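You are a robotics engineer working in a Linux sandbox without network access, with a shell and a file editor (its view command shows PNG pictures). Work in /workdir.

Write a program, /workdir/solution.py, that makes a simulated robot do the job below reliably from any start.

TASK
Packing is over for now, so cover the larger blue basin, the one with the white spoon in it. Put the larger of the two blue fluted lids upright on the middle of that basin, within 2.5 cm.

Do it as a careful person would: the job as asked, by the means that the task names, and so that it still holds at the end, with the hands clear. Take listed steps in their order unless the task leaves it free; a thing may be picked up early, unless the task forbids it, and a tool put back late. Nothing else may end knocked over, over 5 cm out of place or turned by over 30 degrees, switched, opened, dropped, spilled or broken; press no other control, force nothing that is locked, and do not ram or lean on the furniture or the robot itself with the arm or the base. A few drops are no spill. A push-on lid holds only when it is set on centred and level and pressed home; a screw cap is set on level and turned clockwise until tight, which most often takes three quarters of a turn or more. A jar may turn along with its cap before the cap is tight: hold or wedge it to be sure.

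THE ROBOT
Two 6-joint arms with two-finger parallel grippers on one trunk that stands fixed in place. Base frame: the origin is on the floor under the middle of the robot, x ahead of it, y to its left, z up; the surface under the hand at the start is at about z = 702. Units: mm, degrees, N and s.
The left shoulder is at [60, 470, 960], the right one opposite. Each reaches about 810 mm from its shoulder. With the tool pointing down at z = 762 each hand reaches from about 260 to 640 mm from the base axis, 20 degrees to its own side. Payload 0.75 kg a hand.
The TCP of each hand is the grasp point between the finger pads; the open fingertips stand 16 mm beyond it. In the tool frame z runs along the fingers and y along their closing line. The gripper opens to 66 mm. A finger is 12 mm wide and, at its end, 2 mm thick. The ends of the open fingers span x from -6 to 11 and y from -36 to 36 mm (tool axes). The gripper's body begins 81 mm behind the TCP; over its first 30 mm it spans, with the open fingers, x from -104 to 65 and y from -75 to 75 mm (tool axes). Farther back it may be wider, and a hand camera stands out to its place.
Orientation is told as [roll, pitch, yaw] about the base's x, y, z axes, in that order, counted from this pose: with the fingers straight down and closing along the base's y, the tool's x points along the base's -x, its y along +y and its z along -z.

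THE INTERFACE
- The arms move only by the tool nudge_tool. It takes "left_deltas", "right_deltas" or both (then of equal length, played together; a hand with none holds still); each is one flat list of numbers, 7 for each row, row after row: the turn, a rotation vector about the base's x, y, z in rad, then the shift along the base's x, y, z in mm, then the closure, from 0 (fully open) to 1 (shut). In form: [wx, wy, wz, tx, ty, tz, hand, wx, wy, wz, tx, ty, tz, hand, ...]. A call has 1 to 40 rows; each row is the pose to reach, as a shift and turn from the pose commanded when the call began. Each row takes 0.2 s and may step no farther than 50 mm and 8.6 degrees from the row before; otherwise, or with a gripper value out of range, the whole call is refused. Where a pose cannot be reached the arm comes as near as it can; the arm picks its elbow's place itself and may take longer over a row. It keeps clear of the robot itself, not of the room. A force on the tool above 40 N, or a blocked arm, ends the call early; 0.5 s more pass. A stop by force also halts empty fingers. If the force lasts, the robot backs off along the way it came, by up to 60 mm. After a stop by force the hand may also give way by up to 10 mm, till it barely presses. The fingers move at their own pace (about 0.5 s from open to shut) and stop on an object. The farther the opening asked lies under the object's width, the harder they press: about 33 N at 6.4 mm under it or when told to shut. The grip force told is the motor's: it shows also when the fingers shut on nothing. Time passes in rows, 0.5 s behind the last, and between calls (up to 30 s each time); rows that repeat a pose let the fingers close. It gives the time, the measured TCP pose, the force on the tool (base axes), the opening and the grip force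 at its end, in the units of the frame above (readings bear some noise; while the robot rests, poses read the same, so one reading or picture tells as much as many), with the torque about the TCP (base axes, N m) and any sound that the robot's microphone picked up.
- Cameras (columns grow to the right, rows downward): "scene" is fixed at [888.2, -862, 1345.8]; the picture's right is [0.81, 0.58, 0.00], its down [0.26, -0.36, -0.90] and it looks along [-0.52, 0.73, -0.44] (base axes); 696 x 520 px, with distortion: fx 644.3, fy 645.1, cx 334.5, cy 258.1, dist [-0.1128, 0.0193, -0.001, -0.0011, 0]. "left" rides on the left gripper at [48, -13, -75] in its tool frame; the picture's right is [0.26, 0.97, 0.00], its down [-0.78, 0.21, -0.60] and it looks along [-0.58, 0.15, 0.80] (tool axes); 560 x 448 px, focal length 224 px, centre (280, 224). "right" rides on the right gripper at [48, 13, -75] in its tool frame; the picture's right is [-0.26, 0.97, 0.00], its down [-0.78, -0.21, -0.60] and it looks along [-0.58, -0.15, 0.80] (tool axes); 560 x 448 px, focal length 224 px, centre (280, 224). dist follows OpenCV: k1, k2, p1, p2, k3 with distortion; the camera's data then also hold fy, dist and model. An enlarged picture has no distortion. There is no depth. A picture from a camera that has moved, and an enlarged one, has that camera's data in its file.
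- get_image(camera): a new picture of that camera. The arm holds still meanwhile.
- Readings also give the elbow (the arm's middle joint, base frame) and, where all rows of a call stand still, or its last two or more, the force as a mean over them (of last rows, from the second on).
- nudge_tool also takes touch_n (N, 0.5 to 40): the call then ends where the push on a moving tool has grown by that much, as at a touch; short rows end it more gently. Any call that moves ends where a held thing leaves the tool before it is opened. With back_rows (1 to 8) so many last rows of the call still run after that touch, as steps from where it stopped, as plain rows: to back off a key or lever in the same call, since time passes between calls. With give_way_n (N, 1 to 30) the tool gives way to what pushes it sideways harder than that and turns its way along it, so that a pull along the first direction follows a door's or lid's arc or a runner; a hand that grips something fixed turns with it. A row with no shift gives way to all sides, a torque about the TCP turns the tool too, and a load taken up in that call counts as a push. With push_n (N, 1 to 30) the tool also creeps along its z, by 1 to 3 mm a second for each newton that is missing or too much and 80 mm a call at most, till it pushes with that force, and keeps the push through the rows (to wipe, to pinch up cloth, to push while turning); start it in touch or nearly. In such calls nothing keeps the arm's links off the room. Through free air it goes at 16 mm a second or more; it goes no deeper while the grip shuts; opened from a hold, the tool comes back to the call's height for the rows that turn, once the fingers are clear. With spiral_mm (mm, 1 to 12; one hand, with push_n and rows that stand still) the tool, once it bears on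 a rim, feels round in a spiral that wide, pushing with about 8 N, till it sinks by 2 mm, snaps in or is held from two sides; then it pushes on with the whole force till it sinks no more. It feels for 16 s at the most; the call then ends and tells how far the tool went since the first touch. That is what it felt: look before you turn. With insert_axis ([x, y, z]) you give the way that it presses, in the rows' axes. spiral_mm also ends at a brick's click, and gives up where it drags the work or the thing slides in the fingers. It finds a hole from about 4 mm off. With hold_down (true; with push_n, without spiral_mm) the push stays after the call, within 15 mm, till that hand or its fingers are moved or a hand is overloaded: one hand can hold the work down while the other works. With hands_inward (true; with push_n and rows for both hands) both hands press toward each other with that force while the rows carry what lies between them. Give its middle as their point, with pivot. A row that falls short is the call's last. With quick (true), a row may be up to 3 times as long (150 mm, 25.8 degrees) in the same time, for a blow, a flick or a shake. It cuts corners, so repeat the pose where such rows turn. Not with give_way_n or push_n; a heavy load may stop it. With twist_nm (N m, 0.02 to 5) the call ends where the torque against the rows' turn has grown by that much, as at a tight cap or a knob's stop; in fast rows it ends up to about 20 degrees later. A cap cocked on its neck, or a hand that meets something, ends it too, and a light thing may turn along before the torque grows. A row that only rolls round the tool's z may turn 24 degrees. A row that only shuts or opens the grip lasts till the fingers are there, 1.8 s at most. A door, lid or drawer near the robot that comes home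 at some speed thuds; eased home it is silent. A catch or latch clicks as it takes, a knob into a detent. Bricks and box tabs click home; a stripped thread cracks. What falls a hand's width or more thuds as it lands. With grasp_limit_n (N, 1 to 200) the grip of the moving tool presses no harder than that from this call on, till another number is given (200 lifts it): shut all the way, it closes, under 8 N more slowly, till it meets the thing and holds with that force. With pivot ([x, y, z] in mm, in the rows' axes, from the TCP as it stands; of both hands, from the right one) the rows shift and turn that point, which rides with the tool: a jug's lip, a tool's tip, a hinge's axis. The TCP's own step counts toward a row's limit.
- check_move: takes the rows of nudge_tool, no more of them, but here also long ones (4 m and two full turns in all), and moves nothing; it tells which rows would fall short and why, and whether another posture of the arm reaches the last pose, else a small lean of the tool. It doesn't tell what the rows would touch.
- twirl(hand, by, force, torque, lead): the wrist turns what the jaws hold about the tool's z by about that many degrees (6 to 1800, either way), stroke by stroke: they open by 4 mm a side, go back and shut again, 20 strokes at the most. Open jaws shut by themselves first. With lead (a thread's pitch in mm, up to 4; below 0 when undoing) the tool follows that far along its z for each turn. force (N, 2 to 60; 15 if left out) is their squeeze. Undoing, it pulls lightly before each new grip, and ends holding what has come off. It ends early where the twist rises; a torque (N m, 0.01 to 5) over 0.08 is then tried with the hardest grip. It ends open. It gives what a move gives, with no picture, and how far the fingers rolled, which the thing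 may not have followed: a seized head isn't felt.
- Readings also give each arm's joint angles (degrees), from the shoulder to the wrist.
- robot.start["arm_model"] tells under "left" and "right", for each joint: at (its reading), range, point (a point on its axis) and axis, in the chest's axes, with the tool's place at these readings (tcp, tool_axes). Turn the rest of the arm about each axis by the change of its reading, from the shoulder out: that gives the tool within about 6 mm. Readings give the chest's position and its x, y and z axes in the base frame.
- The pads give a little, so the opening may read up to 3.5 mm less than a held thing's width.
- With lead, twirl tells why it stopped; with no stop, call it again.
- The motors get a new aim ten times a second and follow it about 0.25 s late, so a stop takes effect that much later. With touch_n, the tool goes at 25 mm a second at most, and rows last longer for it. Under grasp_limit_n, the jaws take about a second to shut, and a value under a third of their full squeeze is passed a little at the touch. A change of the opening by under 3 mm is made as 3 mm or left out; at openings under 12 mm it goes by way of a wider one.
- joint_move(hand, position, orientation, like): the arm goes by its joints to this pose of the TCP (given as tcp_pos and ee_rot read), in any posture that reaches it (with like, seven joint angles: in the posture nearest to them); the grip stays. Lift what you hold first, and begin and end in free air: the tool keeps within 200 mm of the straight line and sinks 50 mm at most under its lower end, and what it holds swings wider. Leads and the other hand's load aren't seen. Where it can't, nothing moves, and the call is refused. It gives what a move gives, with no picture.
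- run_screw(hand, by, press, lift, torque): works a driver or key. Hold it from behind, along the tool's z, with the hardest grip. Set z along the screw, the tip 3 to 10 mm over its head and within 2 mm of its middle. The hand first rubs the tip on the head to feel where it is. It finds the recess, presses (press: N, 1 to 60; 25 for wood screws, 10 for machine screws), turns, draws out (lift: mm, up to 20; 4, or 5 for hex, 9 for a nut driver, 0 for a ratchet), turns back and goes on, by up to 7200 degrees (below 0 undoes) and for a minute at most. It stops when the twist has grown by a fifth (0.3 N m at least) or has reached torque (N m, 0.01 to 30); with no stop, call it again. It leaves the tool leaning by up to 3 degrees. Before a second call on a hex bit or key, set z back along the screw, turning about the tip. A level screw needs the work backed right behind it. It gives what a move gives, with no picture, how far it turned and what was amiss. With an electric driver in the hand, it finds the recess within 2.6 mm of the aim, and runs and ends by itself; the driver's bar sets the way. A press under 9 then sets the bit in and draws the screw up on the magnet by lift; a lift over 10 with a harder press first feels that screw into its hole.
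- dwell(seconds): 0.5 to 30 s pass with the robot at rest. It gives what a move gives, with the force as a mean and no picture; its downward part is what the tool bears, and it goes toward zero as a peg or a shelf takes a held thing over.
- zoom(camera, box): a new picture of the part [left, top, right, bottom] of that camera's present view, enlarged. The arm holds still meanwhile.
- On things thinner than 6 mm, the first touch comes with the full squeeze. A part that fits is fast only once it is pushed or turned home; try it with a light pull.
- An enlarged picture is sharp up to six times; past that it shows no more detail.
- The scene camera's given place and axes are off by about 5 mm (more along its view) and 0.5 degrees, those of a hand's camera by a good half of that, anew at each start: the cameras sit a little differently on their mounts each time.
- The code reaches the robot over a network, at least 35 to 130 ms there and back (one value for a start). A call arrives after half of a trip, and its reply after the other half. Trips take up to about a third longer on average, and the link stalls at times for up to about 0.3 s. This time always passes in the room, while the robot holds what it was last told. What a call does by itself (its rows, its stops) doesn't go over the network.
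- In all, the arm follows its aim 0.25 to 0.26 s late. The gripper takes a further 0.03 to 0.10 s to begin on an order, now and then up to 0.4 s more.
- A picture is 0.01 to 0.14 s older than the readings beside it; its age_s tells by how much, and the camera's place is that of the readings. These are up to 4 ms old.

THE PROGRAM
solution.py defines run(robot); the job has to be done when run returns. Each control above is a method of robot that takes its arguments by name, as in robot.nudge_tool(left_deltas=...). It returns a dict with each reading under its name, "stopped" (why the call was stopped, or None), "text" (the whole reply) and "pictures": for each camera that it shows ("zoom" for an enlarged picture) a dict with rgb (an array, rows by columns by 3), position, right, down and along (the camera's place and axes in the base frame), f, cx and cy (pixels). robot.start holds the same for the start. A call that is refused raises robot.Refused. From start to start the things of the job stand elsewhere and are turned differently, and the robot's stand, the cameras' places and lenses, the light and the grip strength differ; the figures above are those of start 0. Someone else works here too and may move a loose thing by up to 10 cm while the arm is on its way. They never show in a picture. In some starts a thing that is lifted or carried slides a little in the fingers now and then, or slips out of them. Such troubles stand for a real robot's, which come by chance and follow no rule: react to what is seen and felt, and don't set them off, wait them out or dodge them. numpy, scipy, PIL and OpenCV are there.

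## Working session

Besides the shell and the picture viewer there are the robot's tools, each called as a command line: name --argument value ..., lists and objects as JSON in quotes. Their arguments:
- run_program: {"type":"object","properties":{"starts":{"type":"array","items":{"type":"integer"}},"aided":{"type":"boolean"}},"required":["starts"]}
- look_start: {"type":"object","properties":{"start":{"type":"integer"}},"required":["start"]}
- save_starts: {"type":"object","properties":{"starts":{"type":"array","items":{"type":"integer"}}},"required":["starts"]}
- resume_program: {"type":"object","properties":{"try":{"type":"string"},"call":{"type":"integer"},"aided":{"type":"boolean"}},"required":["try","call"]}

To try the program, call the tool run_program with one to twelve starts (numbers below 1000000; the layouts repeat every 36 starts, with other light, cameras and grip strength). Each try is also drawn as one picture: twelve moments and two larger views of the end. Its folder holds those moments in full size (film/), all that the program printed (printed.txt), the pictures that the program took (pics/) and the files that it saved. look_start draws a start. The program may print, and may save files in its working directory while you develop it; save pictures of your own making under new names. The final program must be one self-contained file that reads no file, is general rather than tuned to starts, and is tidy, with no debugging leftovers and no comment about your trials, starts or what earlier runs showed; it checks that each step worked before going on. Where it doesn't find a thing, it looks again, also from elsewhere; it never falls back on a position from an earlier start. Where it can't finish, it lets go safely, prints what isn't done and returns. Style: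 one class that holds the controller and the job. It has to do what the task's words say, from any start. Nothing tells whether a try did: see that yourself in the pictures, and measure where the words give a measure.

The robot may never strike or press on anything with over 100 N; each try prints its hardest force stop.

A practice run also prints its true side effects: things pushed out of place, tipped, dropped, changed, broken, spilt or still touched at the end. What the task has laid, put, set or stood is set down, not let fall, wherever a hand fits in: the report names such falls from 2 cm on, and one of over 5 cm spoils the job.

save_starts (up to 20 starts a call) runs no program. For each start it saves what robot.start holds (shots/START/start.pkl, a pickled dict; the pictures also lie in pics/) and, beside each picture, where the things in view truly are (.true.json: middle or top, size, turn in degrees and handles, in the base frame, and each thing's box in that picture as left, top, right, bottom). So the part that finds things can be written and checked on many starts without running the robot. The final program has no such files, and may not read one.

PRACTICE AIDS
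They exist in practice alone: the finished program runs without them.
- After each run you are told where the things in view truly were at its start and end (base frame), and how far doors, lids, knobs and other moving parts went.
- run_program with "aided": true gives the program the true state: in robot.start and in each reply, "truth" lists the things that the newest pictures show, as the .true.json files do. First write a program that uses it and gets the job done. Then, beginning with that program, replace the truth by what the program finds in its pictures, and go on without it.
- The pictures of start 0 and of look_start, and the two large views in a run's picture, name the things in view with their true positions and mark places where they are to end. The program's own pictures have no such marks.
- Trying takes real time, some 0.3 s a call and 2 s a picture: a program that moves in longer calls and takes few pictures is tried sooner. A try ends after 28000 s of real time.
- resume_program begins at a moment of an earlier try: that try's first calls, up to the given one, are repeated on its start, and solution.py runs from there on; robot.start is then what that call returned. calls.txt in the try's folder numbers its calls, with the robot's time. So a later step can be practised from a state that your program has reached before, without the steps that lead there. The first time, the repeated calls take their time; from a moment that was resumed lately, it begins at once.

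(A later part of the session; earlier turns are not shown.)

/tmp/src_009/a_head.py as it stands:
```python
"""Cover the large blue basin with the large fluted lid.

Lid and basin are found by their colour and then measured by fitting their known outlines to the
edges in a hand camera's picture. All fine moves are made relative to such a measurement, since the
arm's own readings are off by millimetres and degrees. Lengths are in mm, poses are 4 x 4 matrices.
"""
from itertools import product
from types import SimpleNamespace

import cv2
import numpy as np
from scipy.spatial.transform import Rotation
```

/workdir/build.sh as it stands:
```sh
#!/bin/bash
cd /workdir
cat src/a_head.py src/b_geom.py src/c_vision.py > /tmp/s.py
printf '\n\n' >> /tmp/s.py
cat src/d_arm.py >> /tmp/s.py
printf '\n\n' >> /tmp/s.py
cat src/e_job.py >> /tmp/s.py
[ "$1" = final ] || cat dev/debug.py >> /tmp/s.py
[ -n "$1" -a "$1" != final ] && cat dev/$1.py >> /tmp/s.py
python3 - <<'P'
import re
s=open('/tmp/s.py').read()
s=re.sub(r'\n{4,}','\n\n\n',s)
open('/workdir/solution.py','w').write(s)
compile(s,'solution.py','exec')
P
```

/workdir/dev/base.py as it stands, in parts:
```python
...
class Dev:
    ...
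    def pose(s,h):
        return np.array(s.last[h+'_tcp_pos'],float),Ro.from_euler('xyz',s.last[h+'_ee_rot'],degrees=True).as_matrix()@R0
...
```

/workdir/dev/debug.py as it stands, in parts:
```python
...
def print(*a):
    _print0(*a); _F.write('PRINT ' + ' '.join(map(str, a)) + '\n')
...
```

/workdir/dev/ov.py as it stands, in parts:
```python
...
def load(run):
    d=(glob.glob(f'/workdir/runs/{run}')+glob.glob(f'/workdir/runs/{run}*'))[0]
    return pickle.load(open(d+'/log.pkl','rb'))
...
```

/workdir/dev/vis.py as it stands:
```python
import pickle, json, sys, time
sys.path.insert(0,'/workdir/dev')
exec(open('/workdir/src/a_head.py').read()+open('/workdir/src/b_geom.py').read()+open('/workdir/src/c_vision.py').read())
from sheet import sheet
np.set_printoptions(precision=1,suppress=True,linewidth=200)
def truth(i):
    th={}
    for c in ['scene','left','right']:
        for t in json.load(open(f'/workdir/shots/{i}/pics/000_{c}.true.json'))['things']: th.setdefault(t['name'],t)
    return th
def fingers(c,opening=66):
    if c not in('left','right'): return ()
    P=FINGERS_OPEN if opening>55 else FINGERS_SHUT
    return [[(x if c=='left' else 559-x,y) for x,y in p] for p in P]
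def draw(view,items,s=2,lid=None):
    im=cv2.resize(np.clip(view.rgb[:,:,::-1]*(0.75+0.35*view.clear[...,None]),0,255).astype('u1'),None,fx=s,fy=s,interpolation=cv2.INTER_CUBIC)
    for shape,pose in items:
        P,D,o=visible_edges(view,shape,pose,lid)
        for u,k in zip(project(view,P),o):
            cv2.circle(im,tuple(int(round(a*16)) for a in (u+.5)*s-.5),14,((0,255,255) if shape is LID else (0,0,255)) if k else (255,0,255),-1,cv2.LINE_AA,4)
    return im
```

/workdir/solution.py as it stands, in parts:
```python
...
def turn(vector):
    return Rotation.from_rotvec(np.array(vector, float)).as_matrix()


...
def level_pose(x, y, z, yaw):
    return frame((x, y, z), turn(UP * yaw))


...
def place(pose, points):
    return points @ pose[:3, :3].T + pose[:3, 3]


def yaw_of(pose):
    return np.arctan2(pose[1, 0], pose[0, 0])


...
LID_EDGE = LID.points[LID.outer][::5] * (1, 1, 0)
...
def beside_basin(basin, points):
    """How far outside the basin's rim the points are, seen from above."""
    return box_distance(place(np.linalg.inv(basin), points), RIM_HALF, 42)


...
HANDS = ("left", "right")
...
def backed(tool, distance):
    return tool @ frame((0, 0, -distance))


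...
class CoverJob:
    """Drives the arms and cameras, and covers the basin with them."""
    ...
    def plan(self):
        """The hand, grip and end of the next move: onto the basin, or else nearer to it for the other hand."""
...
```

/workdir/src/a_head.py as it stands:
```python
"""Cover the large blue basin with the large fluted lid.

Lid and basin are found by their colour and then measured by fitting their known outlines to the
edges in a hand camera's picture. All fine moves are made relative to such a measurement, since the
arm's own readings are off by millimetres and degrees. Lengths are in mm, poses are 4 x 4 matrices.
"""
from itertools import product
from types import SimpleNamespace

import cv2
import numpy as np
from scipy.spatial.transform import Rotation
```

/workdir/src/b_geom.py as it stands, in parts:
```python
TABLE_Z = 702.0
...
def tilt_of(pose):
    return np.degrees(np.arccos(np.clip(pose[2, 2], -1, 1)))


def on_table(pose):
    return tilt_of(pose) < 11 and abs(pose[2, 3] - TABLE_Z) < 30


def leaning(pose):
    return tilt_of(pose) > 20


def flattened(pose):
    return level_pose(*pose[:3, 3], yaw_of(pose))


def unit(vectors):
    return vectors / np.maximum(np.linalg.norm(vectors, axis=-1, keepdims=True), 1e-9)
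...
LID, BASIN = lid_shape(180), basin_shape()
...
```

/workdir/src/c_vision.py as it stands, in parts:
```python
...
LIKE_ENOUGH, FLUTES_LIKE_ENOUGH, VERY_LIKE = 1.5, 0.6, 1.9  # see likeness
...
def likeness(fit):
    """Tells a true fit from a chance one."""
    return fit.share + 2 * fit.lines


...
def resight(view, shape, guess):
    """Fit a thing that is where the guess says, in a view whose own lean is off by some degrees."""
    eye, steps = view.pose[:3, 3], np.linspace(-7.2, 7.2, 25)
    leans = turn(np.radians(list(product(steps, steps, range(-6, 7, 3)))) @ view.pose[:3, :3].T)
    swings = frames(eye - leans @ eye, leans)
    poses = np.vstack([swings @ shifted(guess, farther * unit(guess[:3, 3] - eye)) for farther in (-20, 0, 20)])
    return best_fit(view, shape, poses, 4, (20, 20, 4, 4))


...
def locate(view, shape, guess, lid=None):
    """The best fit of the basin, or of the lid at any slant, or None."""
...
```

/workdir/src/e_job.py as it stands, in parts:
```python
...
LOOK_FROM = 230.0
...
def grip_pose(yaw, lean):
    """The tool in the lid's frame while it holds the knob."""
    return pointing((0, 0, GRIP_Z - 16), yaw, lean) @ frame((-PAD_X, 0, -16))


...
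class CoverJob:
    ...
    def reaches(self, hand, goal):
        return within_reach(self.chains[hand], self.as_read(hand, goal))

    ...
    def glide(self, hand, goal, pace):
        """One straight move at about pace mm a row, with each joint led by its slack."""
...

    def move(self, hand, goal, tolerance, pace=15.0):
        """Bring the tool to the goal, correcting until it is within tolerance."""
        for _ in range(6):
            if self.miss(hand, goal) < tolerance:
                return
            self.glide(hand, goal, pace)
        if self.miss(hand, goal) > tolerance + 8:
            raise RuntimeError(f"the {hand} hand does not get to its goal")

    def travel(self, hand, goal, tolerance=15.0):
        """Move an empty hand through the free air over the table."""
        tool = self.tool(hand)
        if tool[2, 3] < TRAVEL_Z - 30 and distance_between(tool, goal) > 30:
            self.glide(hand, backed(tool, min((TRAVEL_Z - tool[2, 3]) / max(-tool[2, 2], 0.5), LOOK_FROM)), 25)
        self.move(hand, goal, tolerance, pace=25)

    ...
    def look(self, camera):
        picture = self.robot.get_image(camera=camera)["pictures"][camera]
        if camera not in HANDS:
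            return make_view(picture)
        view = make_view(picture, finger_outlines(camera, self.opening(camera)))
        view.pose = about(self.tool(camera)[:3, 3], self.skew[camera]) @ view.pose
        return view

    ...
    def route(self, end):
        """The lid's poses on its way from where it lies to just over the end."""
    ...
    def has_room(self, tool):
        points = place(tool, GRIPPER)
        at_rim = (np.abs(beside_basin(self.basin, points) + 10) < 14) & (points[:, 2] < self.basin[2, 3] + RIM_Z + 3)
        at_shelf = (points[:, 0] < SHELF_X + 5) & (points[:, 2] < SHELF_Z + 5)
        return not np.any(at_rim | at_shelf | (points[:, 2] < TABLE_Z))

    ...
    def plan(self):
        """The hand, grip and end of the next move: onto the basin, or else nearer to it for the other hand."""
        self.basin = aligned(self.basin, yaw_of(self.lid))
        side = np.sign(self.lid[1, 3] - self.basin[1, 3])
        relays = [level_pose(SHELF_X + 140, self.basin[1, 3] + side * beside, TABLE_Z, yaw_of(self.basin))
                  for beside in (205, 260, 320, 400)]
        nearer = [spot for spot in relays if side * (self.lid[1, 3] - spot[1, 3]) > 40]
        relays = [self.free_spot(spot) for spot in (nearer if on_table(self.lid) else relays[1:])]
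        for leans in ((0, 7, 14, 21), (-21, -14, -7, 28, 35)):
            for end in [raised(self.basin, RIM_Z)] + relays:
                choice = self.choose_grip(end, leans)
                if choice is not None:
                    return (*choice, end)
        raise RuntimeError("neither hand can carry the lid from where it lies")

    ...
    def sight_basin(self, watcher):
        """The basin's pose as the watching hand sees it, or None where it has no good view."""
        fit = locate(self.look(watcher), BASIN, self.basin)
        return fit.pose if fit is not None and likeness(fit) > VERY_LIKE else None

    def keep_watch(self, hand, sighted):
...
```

View /workdir/dev/m0.png

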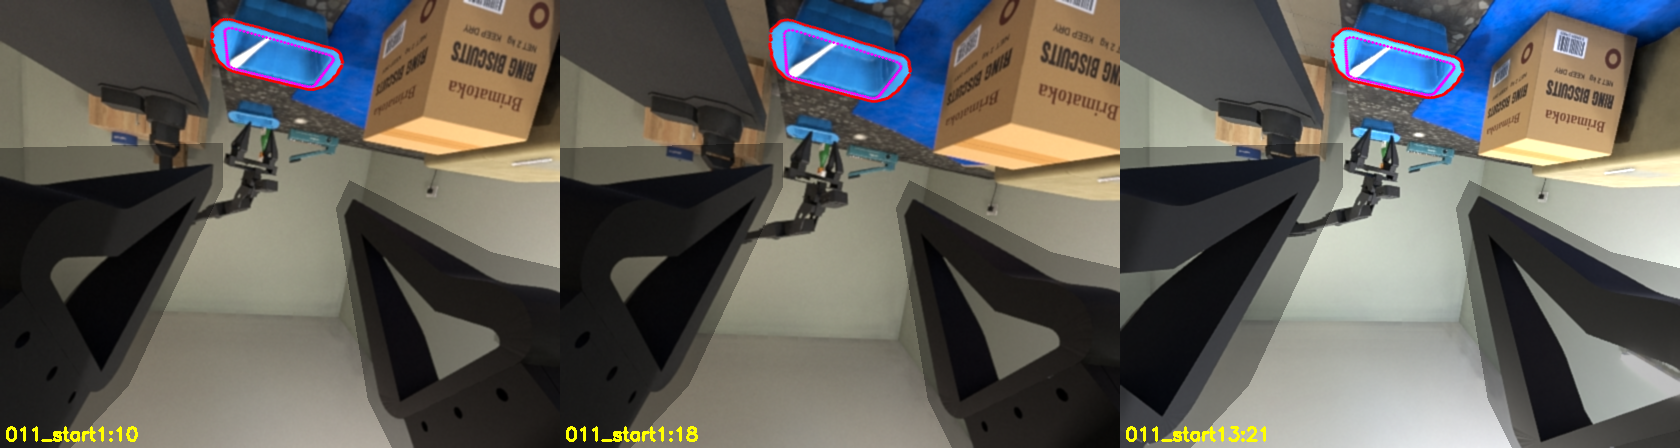

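```bash
cd /workdir && python3 - <<'P'
s=open('src/e_job.py').read()
s=s.replace('''        fit = locate(self.look(watcher), BASIN, self.basin)
        return fit.pose if fit is not None and likeness(fit) > VERY_LIKE else None
''','''        fit = resight(self.look(watcher), BASIN, self.basin)
        return fit.pose if likeness(fit) > VERY_LIKE else None
''')
a=s.index('    def move('); b=s.index('    def travel')
s=s[:a]+'''    def move(self, hand, goal, tolerance, pace=15.0):
        """Bring the tool to the goal, correcting until it is within tolerance, and never pushing on where it sticks."""
        for correction in range(6):
            miss = self.miss(hand, goal)
            if miss < tolerance:
                return
            self.glide(hand, goal, pace)
            if correction and self.miss(hand, goal) > max(tolerance + 8, 0.7 * miss):
                raise RuntimeError(f"the {hand} hand does not get to its goal")

'''+s[b:]
open('src/e_job.py','w').write(s)
s=open('src/b_geom.py').read()
a=s.index('def on_table'); b=s.index('def flattened')
s=s[:a]+'''def leaning(pose):
    return tilt_of(pose) > 18


def on_table(pose):
    return not leaning(pose) and abs(pose[2, 3] - TABLE_Z) < 35


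'''+s[b:]
open('src/b_geom.py','w').write(s)
s=open('src/c_vision.py').read()
s=s.replace("steps = view.pose[:3, 3], np.linspace(-7.2, 7.2, 25)","steps = view.pose[:3, 3], np.linspace(-9, 9, 31)")
open('src/c_vision.py','w').write(s)
P
./build.sh final; cat dev/t4.py; grep -h "does not get" runs/0*/printed.txt | sort | uniq -c
python3 - <<'P'
# how often would the new no-progress rule have fired?
import re,glob,numpy as np
for d in sorted(glob.glob('/workdir/runs/00[89]*')+glob.glob('/workdir/runs/01*')):
    prev=None
    for l in open(d+'/trace.txt'):
        m=re.match(r'\s+glide (\w+) to (\[.*?\]) way (\[.*?\]) err (\[.*?\]) (\[.*?\])',l)
        if not m: prev=None; continue
        f=lambda s:np.array(s.strip('[]').split(),float)
        miss=max(np.linalg.norm(f(m[4])),116*np.radians(np.linalg.norm(f(m[5]))))
        if prev and prev[0]==m[2] and miss>max(10.5,.7*prev[1]): print(d[-12:],m[2],round(prev[1],1),round(miss,1))
        prev=(m[2],miss)
P
```

```text
import sys,pickle,time; sys.path.insert(0,'/workdir')
from vis import truth
from solution import *
for i in range(36):
    s=pickle.load(open(f'/workdir/shots/{i}/start.pkl','rb')); T=truth(i)
    j=CoverJob(SimpleNamespace(start=s))
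    j.lid=level_pose(*T['large fluted lid']['centre'][:2],702,0); j.basin=level_pose(*T['large serving basin']['centre'][:2],702,0)
    o=[]; t=time.time()
    posts=[]
    j.travel=lambda h,p,*a: posts.append(p[:3,3].round().tolist()); j.park=lambda h: posts.append('PARK')
    for k in range(4):
        try: h,g,e=j.plan()
        except RuntimeError as x: o.append(str(x)); break
        o.append((h,round(np.degrees(np.arctan2(-g[0,1],g[1,1]))),round(np.degrees(np.arccos(-g[2,2]))),e[:3,3].round().tolist()))
        if not on_table(e): j.post_watch(other_hand(h)); break
        j.lid=e
    sys.stdout.write(f'{i} {o} {posts} {time.time()-t:.1f}\n')
/011_start27 [285.9  71.8 878. ] 18.8 15.8
/011_start27 [285.9  71.8 878. ] 15.8 15.8
/011_start27 [285.9  71.8 878. ] 15.8 17.3
/011_start27 [285.9  71.8 878. ] 17.3 17.9
```

```bash
cd /workdir/dev && cat > t13.py <<'P'
import sys,pickle,time; sys.path.insert(0,'/workdir')
from vis import truth
from solution import *
n=bad=0; L={}
for i in range(int(sys.argv[1]),36,2):
    s=pickle.load(open(f'/workdir/shots/{i}/start.pkl','rb')); T=truth(i)
    rng=np.random.default_rng(i)
    for a in np.radians(np.arange(0,360,45)):
        j=CoverJob(SimpleNamespace(start=s))
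        for h in HANDS: j.skew[h]=turn(np.radians(rng.normal(0,2.5,3))*(1,1,0))
        c=np.array(T['large fluted lid']['centre'][:2])+100*np.array([np.cos(a),np.sin(a)])
        j.lid=level_pose(*c,702,np.radians(rng.uniform(-15,15))); j.basin=level_pose(*T['large serving basin']['centre'][:2],702,0)
        E=place(j.lid,LID_EDGE)
        if beside_basin(j.basin,E).min()<-15 or E[:,0].min()<100: continue
        n+=1; o=[]; c0=c.round()
        for k in range(4):
            try: h,g,e=j.plan()
            except RuntimeError as x: print(i,'lid',c0,round(np.degrees(yaw_of(j.lid))),'basin',j.basin[:2,3],o,'FAIL'); bad+=1; break
            o.append(h)
            if not on_table(e): break
            j.lid=e
        L[len(o)]=L.get(len(o),0)+1
print(n,bad,L)
P
export OMP_NUM_THREADS=1; (python3 t13.py 0 > /tmp/a.txt 2>&1 & python3 t13.py 1 > /tmp/b.txt 2>&1; wait); cat /tmp/a.txt /tmp/b.txt; cd ..; grep -h -B1 -A0 "no longer where it was" runs/0*/trace.txt | head -0; python3 - <<'P'
import re,glob
for d in sorted(glob.glob('/workdir/runs/0*')):
    try: L=open(d+'/trace.txt').read().split('\n')
    except: continue
    T=[]
    for l in L:
        m=re.match(r'TRUE f:\[(.*?)\] y(\S+)',l)
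        if m: T.append((m[1],m[2]))
        if 'lid is no longer' in l and len(T)>1: print(d[14:],T[-2],T[-1])
P
```

```text
115 0 {2: 46, 1: 69}
5 lid [235. 125.] 9 basin [ 390. -163.] [] FAIL
25 lid [223. 259.] 4 basin [340.  30.] [] FAIL
118 2 {1: 67, 2: 49, 0: 2}
009_start14 ('351.0, 236.0, 767.0', '-86.0') ('368.0, 287.0, 726.0', '-88.0')
009_start31 ('364.0, -67.0, 726.0', '-90.0') ('377.0, 16.0, 726.0', '-86.0')
009_start31 ('384.0, -264.0, 809.0', '-94.0') ('395.0, -286.0, 809.0', '-93.0')
010_start25 ('294.0, 330.0, 726.0', '-90.0') ('270.0, 279.0, 726.0', '-94.0')
010_start4 ('369.0, 165.0, 726.0', '-90.0') ('406.0, 105.0, 726.0', '-90.0')
010_start7 ('424.0, 198.0, 726.0', '-90.0') ('386.0, 239.0, 726.0', '-90.0')
011_start1 ('320.0, 70.0, 726.0', '-90.0') ('329.0, 8.0, 726.0', '-85.0')
011_start19 ('320.0, 65.0, 726.0', '-98.0') ('356.0, 139.0, 726.0', '-99.0')
```

```bash
cd /workdir/dev && cat > t14.py <<'P'
import sys,pickle,time; sys.path.insert(0,'/workdir')
from solution import *
s=pickle.load(open(f'/workdir/shots/5/start.pkl','rb'))
for x in map(int,sys.argv[1:]):
    o=[]
    for y in range(-160,501,60):
        r=''
        for yaw in (-10,0,10):
            j=CoverJob(SimpleNamespace(start=s)); j.lid=level_pose(x,y,702,np.radians(yaw)); j.basin=level_pose(390,np.clip(y-260,-321,105),702,0)
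            if y-j.basin[1,3]<190: j.basin[1,3]=y-200
            try: h,g,e=j.plan(); r+=h[0].upper() if not on_table(e) else h[0]
            except RuntimeError: r+='-'
        o.append(f'{y}:{r}')
    print(x,*o)
P
export OMP_NUM_THREADS=1; (python3 t14.py 180 220 500 > /tmp/a.txt 2>&1 & python3 t14.py 200 240 550 > /tmp/b.txt 2>&1; wait); cat /tmp/a.txt /tmp/b.txt | sort -n
```

```text
180 -160:--- -100:--- -40:--- 20:--- 80:--- 140:--- 200:--- 260:--- 320:--- 380:--- 440:--- 500:---
200 -160:RRR -100:RRR -40:RRR 20:R-- 80:--- 140:lll 200:lll 260:lll 320:lll 380:lll 440:lll 500:lll
220 -160:RRR -100:RRR -40:RRR 20:R-R 80:l-R 140:lll 200:lll 260:Lll 320:Lll 380:lll 440:lll 500:lll
240 -160:RRR -100:RRR -40:lRR 20:lRR 80:lRr 140:lll 200:lll 260:lLl 320:LLl 380:lll 440:lll 500:lll
500 -160:RRR -100:RRR -40:RRR 20:lll 80:lll 140:lll 200:LLL 260:LLL 320:LLL 380:LLL 440:LLL 500:LLL
550 -160:RRR -100:RRR -40:rrR 20:Rll 80:lll 140:lll 200:LLL 260:LLL 320:LLL 380:LLL 440:LLL 500:LLL
```

```bash
cd /workdir && sed -i 's/for leans in ((0, 7, 14, 21), (-21, -14, -7, 28, 35)):/for leans in ((0, 7, 14, 21), (-35, -28, -21, -14, -7, 28, 35)):/' src/e_job.py && ./build.sh final && cd dev && export OMP_NUM_THREADS=1; (python3 t14.py 180 220 > /tmp/a.txt 2>&1 & python3 t14.py 200 230 > /tmp/b.txt 2>&1; wait); cat /tmp/a.txt /tmp/b.txt | sort -n; cat > t15.py <<'P'
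import sys,pickle,time; sys.path.insert(0,'/workdir')
from solution import *
s=pickle.load(open(f'/workdir/shots/5/start.pkl','rb'))
j=CoverJob(SimpleNamespace(start=s)); j.lid=level_pose(235,125,702,np.radians(9)); j.basin=level_pose(390,-163,702,0)
end=level_pose(317,42,702,0); route=j.route(end)
for h,yaw,lean in product(HANDS,range(0,360,60),(-21,-7,0,14)):
    g=grip_pose(np.radians(yaw),np.radians(lean))
    tools=[backed(p@g,d) for p in (j.lid,end) for d in (0,40,LOOK_FROM)]+[p@g for p in route]
    r=''.join('.' if j.has_room(t) and j.reaches(h,t) else 'R' if j.has_room(t) else 'S' for t in tools)
    if r.count('.')>6: print(h,yaw,lean,r)
P
python3 t15.py
```

```text
180 -160:--- -100:--- -40:--- 20:--- 80:--- 140:--- 200:--- 260:--- 320:--- 380:--- 440:--- 500:---
200 -160:RRR -100:RRR -40:RRR 20:R-- 80:--- 140:lll 200:lll 260:lll 320:lll 380:lll 440:lll 500:lll
220 -160:RRR -100:RRR -40:RRR 20:R-R 80:l-R 140:lll 200:lll 260:Lll 320:Lll 380:lll 440:lll 500:lll
230 -160:RRR -100:RRR -40:RRR 20:R-R 80:l-R 140:lll 200:lll 260:Lll 320:Lll 380:lll 440:lll 500:lll
left 0 -21 .....R....
left 0 -7 S.........
left 0 0 S.........
left 0 14 SS........
left 60 -21 S.........
left 60 -7 SS........
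left 60 0 SS........
left 60 14 SS...R....
left 180 -7 S.........
left 180 0 S.........
left 240 -7 SS........
left 240 0 SS........
left 240 14 SS........
left 300 -21 ....RR....
left 300 -7 S....R....
left 300 0 SS........
left 300 14 SS........
right 300 -21 ......RRR.
```

```bash
cd /workdir && cat build.sh && wc -l src/* solution.py && cat src/a_head.py src/b_geom.py
```

```text
#!/bin/bash
cd /workdir
cat src/a_head.py src/b_geom.py src/c_vision.py > /tmp/s.py
printf '\n\n' >> /tmp/s.py
cat src/d_arm.py >> /tmp/s.py
printf '\n\n' >> /tmp/s.py
cat src/e_job.py >> /tmp/s.py
[ "$1" = final ] || cat dev/debug.py >> /tmp/s.py
[ -n "$1" -a "$1" != final ] && cat dev/$1.py >> /tmp/s.py
python3 - <<'P'
import re
s=open('/tmp/s.py').read()
s=re.sub(r'\n{4,}','\n\n\n',s)
open('/workdir/solution.py','w').write(s)
compile(s,'solution.py','exec')
P
    13 src/a_head.py
   192 src/b_geom.py
   351 src/c_vision.py
    84 src/d_arm.py
   448 src/e_job.py
  1090 solution.py
  2178 total
"""Cover the large blue basin with the large fluted lid.

Lid and basin are found by their colour and then measured by fitting their known outlines to the
edges in a hand camera's picture. All fine moves are made relative to such a measurement, since the
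arm's own readings are off by millimetres and degrees. Lengths are in mm, poses are 4 x 4 matrices.
"""
from itertools import product
from types import SimpleNamespace

import cv2
import numpy as np
from scipy.spatial.transform import Rotation

TABLE_Z = 702.0
UP = np.array([0.0, 0.0, 1.0])

# ---------------------------------------------------------------------------------------- poses


def frame(position=(0, 0, 0), rotation=None):
    pose = np.eye(4)
    pose[:3, 3] = position
    if rotation is not None:
        pose[:3, :3] = rotation
    return pose


def turn(vector):
    return Rotation.from_rotvec(np.array(vector, float)).as_matrix()


def turn_between(start, end):
    """The rotation vector that takes one pose's axes to another's."""
    return Rotation.from_matrix(end[:3, :3] @ start[:3, :3].T).as_rotvec()


def difference(start, end):
    """The shift and the turn that take one pose to another, as six numbers."""
    return np.r_[end[:3, 3] - start[:3, 3], turn_between(start, end)]


def stepped(pose, step):
    return frame(pose[:3, 3] + step[:3], turn(step[3:]) @ pose[:3, :3])


def about(pivot, rotation):
    return frame(pivot - rotation @ pivot, rotation)


def level_pose(x, y, z, yaw):
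    return frame((x, y, z), turn(UP * yaw))


def shifted(pose, shift):
    return frame(shift) @ pose


def raised(pose, height):
    return shifted(pose, UP * height)


def aligned(pose, yaw):
    """Of a thing's two like poses, half a turn apart, the one nearer to this yaw."""
    return pose if np.cos(yaw_of(pose) - yaw) >= 0 else pose @ level_pose(0, 0, 0, np.pi)


def distance_between(one, other):
    """How far apart two poses are, seen from above."""
    return np.linalg.norm(one[:2, 3] - other[:2, 3])


def place(pose, points):
    return points @ pose[:3, :3].T + pose[:3, 3]


def yaw_of(pose):
    return np.arctan2(pose[1, 0], pose[0, 0])


def tilt_of(pose):
    return np.degrees(np.arccos(np.clip(pose[2, 2], -1, 1)))


def leaning(pose):
    return tilt_of(pose) > 18


def on_table(pose):
    return not leaning(pose) and abs(pose[2, 3] - TABLE_Z) < 35


def flattened(pose):
    return level_pose(*pose[:3, 3], yaw_of(pose))


def unit(vectors):
    return vectors / np.maximum(np.linalg.norm(vectors, axis=-1, keepdims=True), 1e-9)


# --------------------------------------------------------------------------------------- shapes
# A thing's frame has its origin under the middle of its foot and x along its length.

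LID_HALF = (116.0, 78.0)
FLANGE_Z = 3.5
DOME_HALF = (109.5, 71.0)
DOME = [(1.0, 3.5), (0.97, 11), (0.9, 20), (0.8, 27.5), (0.7, 31.5), (0.55, 34.5)]  # scale, height
GROOVES = [[(27, 4.5, 32), (49, 9.5, 32), (70, 14.8, 29.5), (81, 16.8, 27), (97, 20.1, 18)],
           [(22, 14.3, 32), (45, 29.4, 32.3), (66, 41, 29.3), (76.6, 46.7, 26.3), (91.4, 56.5, 18)],
           [(10.5, 24, 32), (17.7, 37.6, 31.5), (24.2, 51.2, 27), (28.5, 59, 21)]]
KNOB_TOP = 48.0
KNOB_WIDTH = 23.0  # across the flats of the hexagon, two of which face the lid's long sides
RIM_Z = 83.0
SEAT_Z = 80.0  # of the lid's foot when it lies on the basin
RIM_QUARTER = [(144.6, 0), (146.3, 10.2), (146.0, 19.2), (144.7, 26.8), (142.6, 34.2), (142.4, 44.9),
               (141.3, 51.4), (140.0, 56.6), (137.8, 61.4), (128.4, 74.1), (123.8, 82.0), (120.3, 85.8),
               (115.0, 89.8), (108.5, 92.7), (102.3, 93.8), (90.7, 93.9), (79.0, 93.0), (61.1, 94.1),
               (48.2, 94.5), (35.2, 94.1), (24.1, 93.2), (7.4, 94.4), (0, 94.4)]
RIM_HALF = (146.3, 94.5)
RECESS_HALF = (116.1, 78.4)
BASIN_FOOT_HALF = (92.0, 60.0)


def rounded_quarter(half, radius):
    angles = np.linspace(0, np.pi / 2, 10)
    arc = np.array(half) - radius + radius * np.c_[np.cos(angles), np.sin(angles)]
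    return np.vstack([(half[0], 0), arc, (0, half[1])])


def along(line, count):
    """Evenly spaced points on a polyline, and its direction at each."""
    line = np.array(line, float)
    run = np.r_[0, np.cumsum(np.linalg.norm(np.diff(line, axis=0), axis=1))]
    stations = (np.arange(count) + 0.5) / count * run[-1]

    def at(distance):
        return np.stack([np.interp(distance, run, column) for column in line.T], 1)

    return at(stations), unit(at(stations + 1) - at(stations - 1))


def ring(quarter, z, count):
    """Points and anticlockwise directions of a level outline given by its first quadrant."""
    q = np.array(quarter, float)
    loop = np.vstack([q, q[-2::-1] * (-1, 1), -q[1:], q[-2::-1] * (1, -1)])
    return along(np.c_[loop, np.full(len(loop), z)], count)


def hexagon(width, z, count):
    angles = np.radians(np.arange(7) * 60)
    return along(np.c_[width / 3 ** 0.5 * np.c_[np.cos(angles), np.sin(angles)], np.full(7, z)], count)


def make_shape(name, outline, thickness, creases, body, face):
    """The outline is the thing's outer edge and creases are the fainter edges within it.

    The points of body span its bulk, those of face lie on its well lit upper side.
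    """
    points, directions = (np.vstack(column) for column in zip(outline, *creases))
    return SimpleNamespace(name=name, points=points, directions=directions, thickness=thickness,
                           outer=np.arange(len(points)) < len(outline[0]), body=np.vstack(body), face=np.vstack(face))


def lid_shape(outline_points):
    flange, dome = rounded_quarter(LID_HALF, 18.5), rounded_quarter(DOME_HALF, 20)
    grooves = [along(np.array(line) * (sx, sy, 1), 6) for line in GROOVES for sx in (1, -1) for sy in (1, -1)]
    creases = grooves + [hexagon(KNOB_WIDTH + 1.5, KNOB_TOP - 0.5, 18)]
    body = [ring(flange, 0, 20)[0]] + [ring(dome * scale, z, 12)[0] for scale, z in DOME[2::2]]
    face = [ring(dome * scale, z, 16)[0] for scale, z in (DOME[1], DOME[-1])]
    return make_shape("lid", ring(flange, FLANGE_Z, outline_points), FLANGE_Z, creases, body, face)


def basin_shape():
    recess = ring(rounded_quarter(RECESS_HALF, 19), RIM_Z, 100)
    body = [ring(RIM_QUARTER, RIM_Z, 24)[0], ring(rounded_quarter(BASIN_FOOT_HALF, 20), 0, 16)[0]]
    face = [ring(rounded_quarter((131, 87), 35), RIM_Z, 32)[0]]
    return make_shape("basin", ring(RIM_QUARTER, RIM_Z, 200), 4.0, [recess], body, face)


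LID, BASIN = lid_shape(180), basin_shape()
FLUTES = lid_shape(0)  # the lid by its knob and grooves alone, for where the basin's edges crowd its outline
LID_EDGE = LID.points[LID.outer][::5] * (1, 1, 0)


def box_distance(points, half, radius):
    """Signed level distance of points from a rounded rectangle about the origin."""
    beyond = np.abs(points[..., :2]) - half + radius
    return np.linalg.norm(np.maximum(beyond, 0), axis=-1) + np.minimum(beyond.max(-1), 0) - radius


def beside_basin(basin, points):
    """How far outside the basin's rim the points are, seen from above."""
    return box_distance(place(np.linalg.inv(basin), points), RIM_HALF, 42)


def behind_lid(lid, points, eye, rise=0.0):
    """Which of the points do those parts of a lid hide, or nearly hide, that rise so far above them?"""
    inverse = np.linalg.inv(lid)
    points, eye = place(inverse, points), place(inverse, eye)
    slices = [(LID_HALF, 18.5, 0.0), (LID_HALF, 18.5, FLANGE_Z), ((11, 11), 11, 40), ((11, 11), 11, KNOB_TOP)]
    slices += [(np.array(DOME_HALF) * scale, 20 * scale, z) for scale, z in DOME[1:]]
    hidden = np.zeros(len(points), bool)
    for half, radius, z in slices:
        crossing = points + ((z - points[:, 2]) / (eye[2] - points[:, 2]))[:, None] * (eye - points)
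        hidden |= (z > points[:, 2] + rise) & (box_distance(crossing, half, radius) < 2.5)
    return hidden
```

```bash
cd /workdir && cat src/c_vision.py
```

```text
# --------------------------------------------------------------------------------------- vision

# Where the fingers show in the left hand's camera, with a margin; the right one's is mirrored.
FINGERS_OPEN = [[(0, 148), (222, 143), (222, 186), (128, 385), (70, 448), (0, 448)],
                [(349, 180), (336, 208), (368, 400), (392, 448), (560, 448), (560, 268), (490, 252)]]
FINGERS_SHUT = [[(0, 448), (0, 260), (40, 180), (80, 160), (268, 152), (310, 168), (420, 195), (500, 225),
                 (560, 330), (560, 448)]]
FLAT_DOUBT = (10, 0.4, 0.4, 5)  # for fits that keep a guess's height and tilt
LIKE_ENOUGH, FLUTES_LIKE_ENOUGH, VERY_LIKE = 1.5, 0.6, 1.9  # see likeness


def finger_outlines(hand, opening):
    polygons = FINGERS_OPEN if opening > 55 else FINGERS_SHUT
    return [[(x if hand == "left" else 559 - x, y) for x, y in polygon] for polygon in polygons]


def ramp(values, low, high):
    return np.clip((values - low) / (high - low), 0, 1)


def colour_masks(rgb):
    """How blue each pixel is, and how much it looks like the light plastic rather than the deep blue cloth."""
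    red, green, blue = rgb.transpose(2, 0, 1)
    lightness = green / (blue + 1)
    bluish = ramp((blue - red) / (blue + 10), 0.22, 0.38) * ramp(blue, 30, 50) * ramp(-lightness, -0.97, -0.9)
    return bluish, bluish * ramp(lightness, 0.53, 0.61)


def fine_lines(rgb):
    """Thin lines and edges as two channels: cosine and sine of twice their normal's angle, times 0 to 1."""
    shade = np.log(cv2.GaussianBlur(rgb[..., 1], (0, 0), 0.9) + 30)
    xx, yy, xy = (cv2.Sobel(shade, cv2.CV_32F, dx, dy, scale=0.25) for dx, dy in ((2, 0), (0, 2), (1, 1)))
    bend = np.dstack([xx - yy, 2 * xy]) * np.sign(xx + yy)[..., None]
    return unit(bend) * ramp(np.linalg.norm(bend, axis=2, keepdims=True), 0.002, 0.008)


def doubled(directions):
    x, y = directions[..., 0], directions[..., 1]
    return np.stack([x * x - y * y, 2 * x * y], -1)


def make_view(picture, covered=()):
    """A picture made ready for measuring; covered lists polygons in which nothing can be seen."""
    lens = np.array([[picture["f"], 0, picture["cx"] - 0.5],
                     [0, picture.get("fy", picture["f"]), picture["cy"] - 0.5], [0, 0, 1]])
    rgb = np.ascontiguousarray(picture["rgb"], np.float32)
    if picture.get("dist") is not None:
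        rgb = cv2.undistort(rgb, lens, np.array(picture["dist"], float))
    rgb = cv2.GaussianBlur(rgb, (0, 0), 0.7)
    clear = np.ones(rgb.shape[:2], np.float32)
    for polygon in covered:
        cv2.fillPoly(clear, [np.array(polygon, np.int32)], 0)
    axes = Rotation.from_matrix(np.array([picture["right"], picture["down"], picture["along"]]).T).as_matrix()
    blue, plastic = colour_masks(rgb)
    lines = fine_lines(rgb) * clear[..., None]
    soft_lines = cv2.GaussianBlur(lines * cv2.dilate(plastic, np.ones((5, 5)))[..., None], (0, 0), 2)
    return SimpleNamespace(pose=frame(picture["position"], axes), lens=lens, rgb=rgb, clear=clear,
                           blue=blue, plastic=plastic, lines=lines, soft_lines=soft_lines)


def project(view, points):
    seen = (points - view.pose[:3, 3]) @ view.pose[:3, :3] @ view.lens.T
    return seen[..., :2] / np.maximum(seen[..., 2:], 1)


def sample(image, pixels, outside=0.0):
    """The image's values at an array of pixel places."""
    flat = np.clip(pixels, -99, 9999).astype(np.float32).reshape(-1, 2)
    padded = np.resize(flat, (-(-len(flat) // 256) or 1, 256, 2))
    values = cv2.remap(image, padded, None, cv2.INTER_LINEAR, borderValue=outside)
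    return values.reshape((-1,) + image.shape[2:])[:len(flat)].reshape(pixels.shape[:-1] + image.shape[2:])


def frames(positions, rotations):
    poses = np.tile(np.eye(4), (len(positions), 1, 1))
    poses[:, :3, :3], poses[:, :3, 3] = rotations, positions
    return poses


def pose_grid(xs, ys, z, yaws):
    x, y, yaw = (axis.ravel() for axis in np.meshgrid(xs, ys, yaws))
    return frames(np.c_[x, y, np.full(len(x), z)], turn(yaw[:, None] * UP))


def place_all(poses, points):
    return points @ poses[:, :3, :3].transpose(0, 2, 1) + poses[:, None, :3, 3]


def silhouette_scores(view, shape, poses, filling, plastic):
    """How well the shape fills a blue patch of the picture, for each pose (0 to 1)."""
    angles = np.linspace(0, 2 * np.pi, 24, endpoint=False)
    rays = np.c_[np.cos(angles), np.sin(angles)].astype(np.float32)
    pixels = project(view, place_all(poses, shape.body)).astype(np.float32)
    middle = (pixels.max(1, keepdims=True) + pixels.min(1, keepdims=True)) / 2
    extent = ((pixels - middle) @ rays.T).max(1)
    border = (extent[:, None] / np.maximum(rays @ rays.T, 1e-3)).min(2)[..., None] * rays
    edge, beyond = sample(filling, middle + 0.88 * border, 0.5), sample(plastic, middle + 1.12 * border, 0.5)
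    face = sample(plastic, project(view, place_all(poses, shape.face)), 0.5)
    return (edge * (1 - beyond)).mean(1) * face.mean(1)


def search_table(view, shape, area, other=None, count=2):
    """The likeliest level poses of the shape on the table, as (score, pose), the best first.

    area is (x from, x to, y from, y to); other is (shape, pose) of a thing to be disregarded.
    """
    red, _, blue = view.rgb.transpose(2, 0, 1)
    known = view.clear * ~((red > 80) & (blue < 0.6 * red))  # cardboard may stand in the way
    if other is not None:
        hull = cv2.convexHull(project(view, place(other[1], other[0].body)).clip(-9999, 9999).astype(np.int32))
        cv2.fillConvexPoly(known, hull, 0)
    plastic, filling = (cv2.blur(mask * known + 0.5 * (1 - known), (5, 5))
                        for mask in (view.plastic, view.plastic if shape is LID else view.blue))
    poses = pose_grid(np.arange(area[0], area[1], 14), np.arange(area[2], area[3], 14), TABLE_Z,
                      np.radians(np.arange(-90, 90, 12)))
    spots = sample(plastic, project(view, place_all(poses, shape.face[::4])), 0.5)
    poses = poses[(spots.mean(1) > 0.55)]
    scores = silhouette_scores(view, shape, poses, filling, plastic) if len(poses) else np.zeros(0)
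    found = []
    while len(found) < count and scores.any():
        best = poses[scores.argmax()]
        steps = np.arange(-12, 13, 3)
        near = pose_grid(best[0, 3] + steps, best[1, 3] + steps, TABLE_Z, yaw_of(best) + np.radians(steps))
        finer = silhouette_scores(view, shape, near, filling, plastic)
        found.append((finer.max(), near[finer.argmax()]))
        scores[np.linalg.norm(poses[:, :2, 3] - best[:2, 3], axis=1) < 100] = 0
    return sorted(found, key=lambda entry: -entry[0])


def image_normals(view, points, directions):
    pixels = project(view, points)
    way = unit(project(view, points + directions) - pixels)
    return pixels, np.stack([-way[..., 1], way[..., 0]], -1)


def visible_edges(view, shape, pose, lid=None):
    """The shape's edge points that the view should show, with their directions and kind."""
    eye = view.pose[:3, 3]
    points, directions = place(pose, shape.points), shape.directions @ pose[:3, :3].T
    facing = ((eye - points) * np.cross(directions, pose[:3, 2])).sum(1) > 0
    points = points - np.outer(facing & shape.outer, shape.thickness * pose[:3, 2])
    shown = sample(view.clear, project(view, points)) > 0.99
    if shape is not BASIN:
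        shown &= ~behind_lid(pose, points, eye, rise=7) | (facing & shape.outer)
    elif lid is not None:
        shown &= ~behind_lid(lid, points, eye)
    return points[shown], directions[shown], shape.outer[shown]


def strongest_steps(strength, offsets):
    """Offset and height of each row's peak, between samples."""
    index = strength[:, 1:-1].argmax(1) + 1
    before, peak, after = (strength[np.arange(len(index)), index + step] for step in (-1, 0, 1))
    between = 0.5 * (after - before) / np.maximum(2 * peak - before - after, 1e-6)
    return offsets[index] + np.clip(between, -1, 1) * (offsets[1] - offsets[0]), peak


def find_edges(view, pixels, normals, outer, reach):
    """How far along each normal the picture's edge lies, and a weight for how distinct it is.

    The outline shows as a step in colour, a crease as a dark line. Against more of the same plastic an
    outline is easily taken for another edge, so it counts less there.
    """
    offsets = np.arange(-reach - 3, reach + 3.1, 0.5)
    lines = pixels[:, None] + offsets[:, None] * normals[:, None]
    side = normals[:, None, ::-1] * (1, -1)
    colour = sum(sample(view.rgb, lines + step * side) for step in (-1, 0, 1)) / 3
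    blue, clear = sample(view.blue, lines), sample(view.clear, lines) > 0.99
    step = np.linalg.norm(colour[:, 7:-3] - colour[:, 3:-7], axis=2)
    valley = 2 * (colour[:, 8:-2] + colour[:, 2:-8] - 2 * colour[:, 5:-5])[..., 1]
    strength = np.where(outer[:, None], step, np.maximum(valley, 0)) * clear[:, :-10] * clear[:, 10:]
    inside, outside = blue[:, :-10], blue[:, 10:]
    fitting = np.where(outer[:, None], inside * (1 - 0.6 * outside), np.maximum(inside, outside))
    offsets = offsets[5:-5]
    rough, _ = strongest_steps(strength * fitting * np.exp(-0.3 * (offsets / reach) ** 2), offsets)
    offset, height = strongest_steps(strength * (np.abs(offsets - rough[:, None]) < 1.6), offsets)
    suits = fitting[np.arange(len(rough)), np.abs(offsets - rough[:, None]).argmin(1)] > 0.2
    alike = sample(view.plastic, pixels + (offset[:, None] + 3) * normals)
    return offset, suits * np.where(outer, ramp(height, 6, 50) * (1 - 0.7 * alike), 0.6 * ramp(height, 3, 20))


def fit_edges(view, shape, guess, reach=24, doubt=(30, 30, 6, 6), lid=None):
    """Refine a pose until the shape's edges lie on the picture's.

    reach is how far off the edges may be (pixels), doubt how far off the guess may be (mm aside, mm in
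    height, degrees of tilt and of yaw), lid the pose of a lid in the way. The result tells the share and
    count of the outline's points that agree, the share of the creases' (inner), how well all of them run
    along the picture's lines, and the spread in mm.
    """
    pose = guess.copy()
    prior = np.diag(np.r_[doubt[:2], np.radians(doubt[2:])][[0, 0, 1, 2, 2, 3]] ** -2.0)
    result = SimpleNamespace(pose=pose, share=0.0, count=0, inner=0.0, lines=0.0, spread=np.inf)
    for width in np.maximum(reach * 0.65 ** np.arange(9), 2).round():
        points, directions, outer = visible_edges(view, shape, pose, lid)
        if len(points) < 20:
            return result
        pixels, normals = image_normals(view, points, directions)
        offset, weight = find_edges(view, pixels, normals, outer, width)
        weight *= outer | (width <= 3) | (shape is FLUTES)
        targets, local = pixels + offset[:, None] * normals, place(np.linalg.inv(pose), points)
        for tolerance in np.maximum(width * np.array([0.6, 0.3, 0.15]), 0.6):
            points = place(pose, local)
            pixels = project(view, points)
            error = ((targets - pixels) * normals).sum(1)
            slope = np.stack([((project(view, points + 0.01 * axis) - pixels) * normals).sum(1) * 100
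                              for axis in np.eye(3)], 1)
            jacobian = np.hstack([slope, np.cross(points - pose[:3, 3], slope)])
            trust = weight / (1 + (error / tolerance) ** 2) ** 2
            normal = jacobian.T @ (jacobian * trust[:, None]) + prior
            pull = jacobian.T @ (trust * error) + prior @ difference(pose, guess)
            pose = stepped(pose, np.linalg.solve(normal, pull))
    agree = (np.abs(error) < np.where(outer, 1.0, 1.4)) & (weight > 0.02)
    return SimpleNamespace(pose=pose, share=agree[outer].sum() / max(outer.sum(), 10), count=agree[outer].sum(),
                           inner=agree[~outer].sum() / max((~outer).sum(), 10),
                           lines=(sample(view.soft_lines, pixels) * doubled(normals)).sum(1).mean(),
                           spread=np.sqrt(np.linalg.eigvalsh(np.linalg.inv(normal)[:3, :3])[-1]))


def agreement(fit):
    """Tells the more exact of two like fits."""
    return (fit.count + 1) * (0.5 + fit.inner)


def likeness(fit):
    """Tells a true fit from a chance one."""
    return fit.share + 2 * fit.lines


def line_scores(view, shape, poses):
    """How well the shape's outline and creases run along the picture's lines, for each pose."""
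    chosen = np.r_[np.flatnonzero(shape.outer)[::4], np.flatnonzero(~shape.outer)[::1 if shape is FLUTES else 2]]
    scores = []
    for part in np.array_split(poses.astype(np.float32), len(poses) // 3000 + 1):
        pixels, ahead = (project(view, place_all(part, shape.points[chosen] + step * shape.directions[chosen]))
                         for step in (0, 1))
        scores.append(-(sample(view.soft_lines, pixels) * doubled(unit(ahead - pixels))).sum(2).mean(1))
    return np.concatenate(scores)


def best_fit(view, shape, poses, tries, doubt, lid=None):
    """Fit the shape from the best of many poses. This also tells blue from blue, where the lid is on the basin."""
    scores, fits = line_scores(view, shape, poses), []
    corners = place_all(poses, shape.body[2:20:5])
    for _ in range(tries):
        best = scores.argmax()
        fits.append(fit_edges(view, shape, poses[best], 4 if shape is FLUTES else 6, doubt, lid))
        scores[np.linalg.norm(corners - corners[best], axis=2).max(1) < 12] = -1
    return max(fits, key=agreement)


def follow(view, shape, guess):
    """Fit a thing that should be within a few millimetres of the guess."""
    steps = np.linspace(-6, 6, 9)
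    poses = np.array([shifted(guess, shift) for shift in product(steps, steps, steps[2:-2])])
    if shape is FLUTES:
        return best_fit(view, shape, poses, 3, FLAT_DOUBT)
    fits = [fit_edges(view, shape, guess, 10, (4, 4, 2, 2)), best_fit(view, shape, poses, 2, (4, 4, 2, 2))]
    return max(fits, key=agreement)


def after_sliding(view, tool, lid):
    """The new pose of a held lid that has clearly slid or turned in the fingers, or else its old one."""
    turned = lid @ pose_grid(0, 0, 0, np.radians(np.arange(-20, 21, 2)))
    slides = product(range(-4, 5, 2), (-2, 0, 2), range(-6, 13, 2))
    poses = np.vstack([[lid]] + [shifted(turned, tool[:3, :3] @ slide) for slide in slides])
    scores = line_scores(view, LID, poses)
    return poses[scores.argmax()] if scores.max() > max(1.4 * scores[0], 0.11) else lid


def resight(view, shape, guess):
    """Fit a thing that is where the guess says, in a view whose own lean is off by some degrees."""
    eye, steps = view.pose[:3, 3], np.linspace(-9, 9, 31)
    leans = turn(np.radians(list(product(steps, steps, range(-6, 7, 3)))) @ view.pose[:3, :3].T)
    swings = frames(eye - leans @ eye, leans)
    poses = np.vstack([swings @ shifted(guess, farther * unit(guess[:3, 3] - eye)) for farther in (-20, 0, 20)])
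    return best_fit(view, shape, poses, 4, (20, 20, 4, 4))


def knob_spots(view, distance):
    """The picture's likeliest places for a lid's knob at about this distance: grooves run out from a ring."""
    scale = view.lens[0, 0] / distance
    offsets = np.dstack(np.meshgrid(*2 * [np.arange(-int(55 * scale), int(55 * scale) + 1)]))
    radius, outward = np.linalg.norm(offsets, axis=2) / scale, unit(offsets)

    def roundness(region):
        kernel = (doubled(outward) * region[..., None] / region.sum()).astype(np.float32)
        return sum(cv2.filter2D(view.lines[..., k] * view.blue, -1, kernel[..., k]) for k in (0, 1))

    rays = [-roundness((radius > 22) & (radius < 55) & (outward @ (np.cos(angle), np.sin(angle)) > 0.8))
            for angle in np.radians(np.arange(0, 360, 60))]
    score = np.exp(np.log(np.clip(rays, 0.02, 0.5)).mean(0)) * (roundness((radius > 9) & (radius < 18)) + 0.3)
    score *= ramp(cv2.blur(np.maximum(view.plastic, 1 - view.clear), 2 * (int(80 * scale),)), 0.6, 0.85)
    rows, columns = np.nonzero((score == cv2.dilate(score, np.ones((9, 9)))) & (score > max(0.04, 0.5 * score.max())))
    order = np.argsort(-score[rows, columns])[:3]
    return np.c_[columns[order], rows[order]]


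def fits_by_knob(view):
    """Fits of a lid at any slant, from the places where its knob may be."""
    eye = view.pose[:3, 3]
    tilts = [(x, y, 0) for x in range(-48, 49, 8) for y in range(-48, 49, 8) if np.hypot(x, y) < 50]
    axes = (turn(np.radians(tilts))[:, None] @ turn(np.radians(np.arange(0, 180, 5))[:, None] * UP)).reshape(-1, 3, 3)
    for spot in knob_spots(view, 1.05 * (eye[2] - TABLE_Z - 95)):
        ray = view.pose[:3, :3] @ np.linalg.solve(view.lens, np.r_[spot, 1])
        knobs = eye + ray * ((TABLE_Z + np.arange(45, 150, 12) - eye[2]) / ray[2])[:, None]
        poses = np.vstack([frames(knob - (KNOB_TOP - 3) * axes[:, :, 2], axes) for knob in knobs])
        poses = poses[place_all(poses, LID_EDGE[::3])[..., 2].min(1) > TABLE_Z - 20]
        poses = poses[sample(view.blue, project(view, place_all(poses, LID.face[:16])), 1).mean(1) > 0.6]
        if len(poses):
            yield best_fit(view, LID, poses, 12, (30, 30, 10, 10))


def fits_near(view, shape, guess, lid):
    """Fits of a thing that may have left the guess, from the quickest search to the widest."""
    x, y = guess[:2, 3]
    yield fit_edges(view, shape, guess, lid=lid)
    yield resight(view, shape, guess)
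    for _, pose in search_table(view, shape, (x - 130, x + 130, y - 130, y + 130), None if lid is None else (LID, lid)):
        yield from (fit_edges(view, shape, pose, reach, lid=lid) for reach in (8, 20))
    if shape is LID:
        yield from fits_by_knob(view)


def plausible(shape, fit):
    """A smaller thing of the same make fits as well, but as if it lay under the table."""
    if fit.count < 55 or fit.spread > 4:
        return False
    if shape is BASIN:
        return on_table(fit.pose)
    return -25 < place(fit.pose, LID_EDGE)[:, 2].min() - TABLE_Z < RIM_Z + 35


def locate(view, shape, guess, lid=None):
    """The best fit of the basin, or of the lid at any slant, or None."""
    best, to_beat = None, LIKE_ENOUGH
    for fit in fits_near(view, shape, guess, lid):
        if plausible(shape, fit) and likeness(fit) > to_beat:
            best, to_beat = fit, likeness(fit)
            fit.pose = aligned(fit.pose, yaw_of(guess))
            if fit.share > 0.9 and fit.lines > 0.45:
                break
    return best


def seated(view, basin, lid):
    """A lid's pose, made exact if it lies flat on the basin's rim."""
    seen, steps = np.linalg.inv(basin) @ lid, np.arange(-24, 25, 3)
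    poses = basin @ pose_grid(seen[0, 3] + steps, seen[1, 3] + steps, SEAT_Z, yaw_of(seen) + np.radians(steps[4:-4]))
    flat = best_fit(view, FLUTES, poses, 6, FLAT_DOUBT).pose
    as_flat, as_found = line_scores(view, FLUTES, np.array([flat, lid]))
    return flat if as_flat > as_found - 0.08 else lid
```

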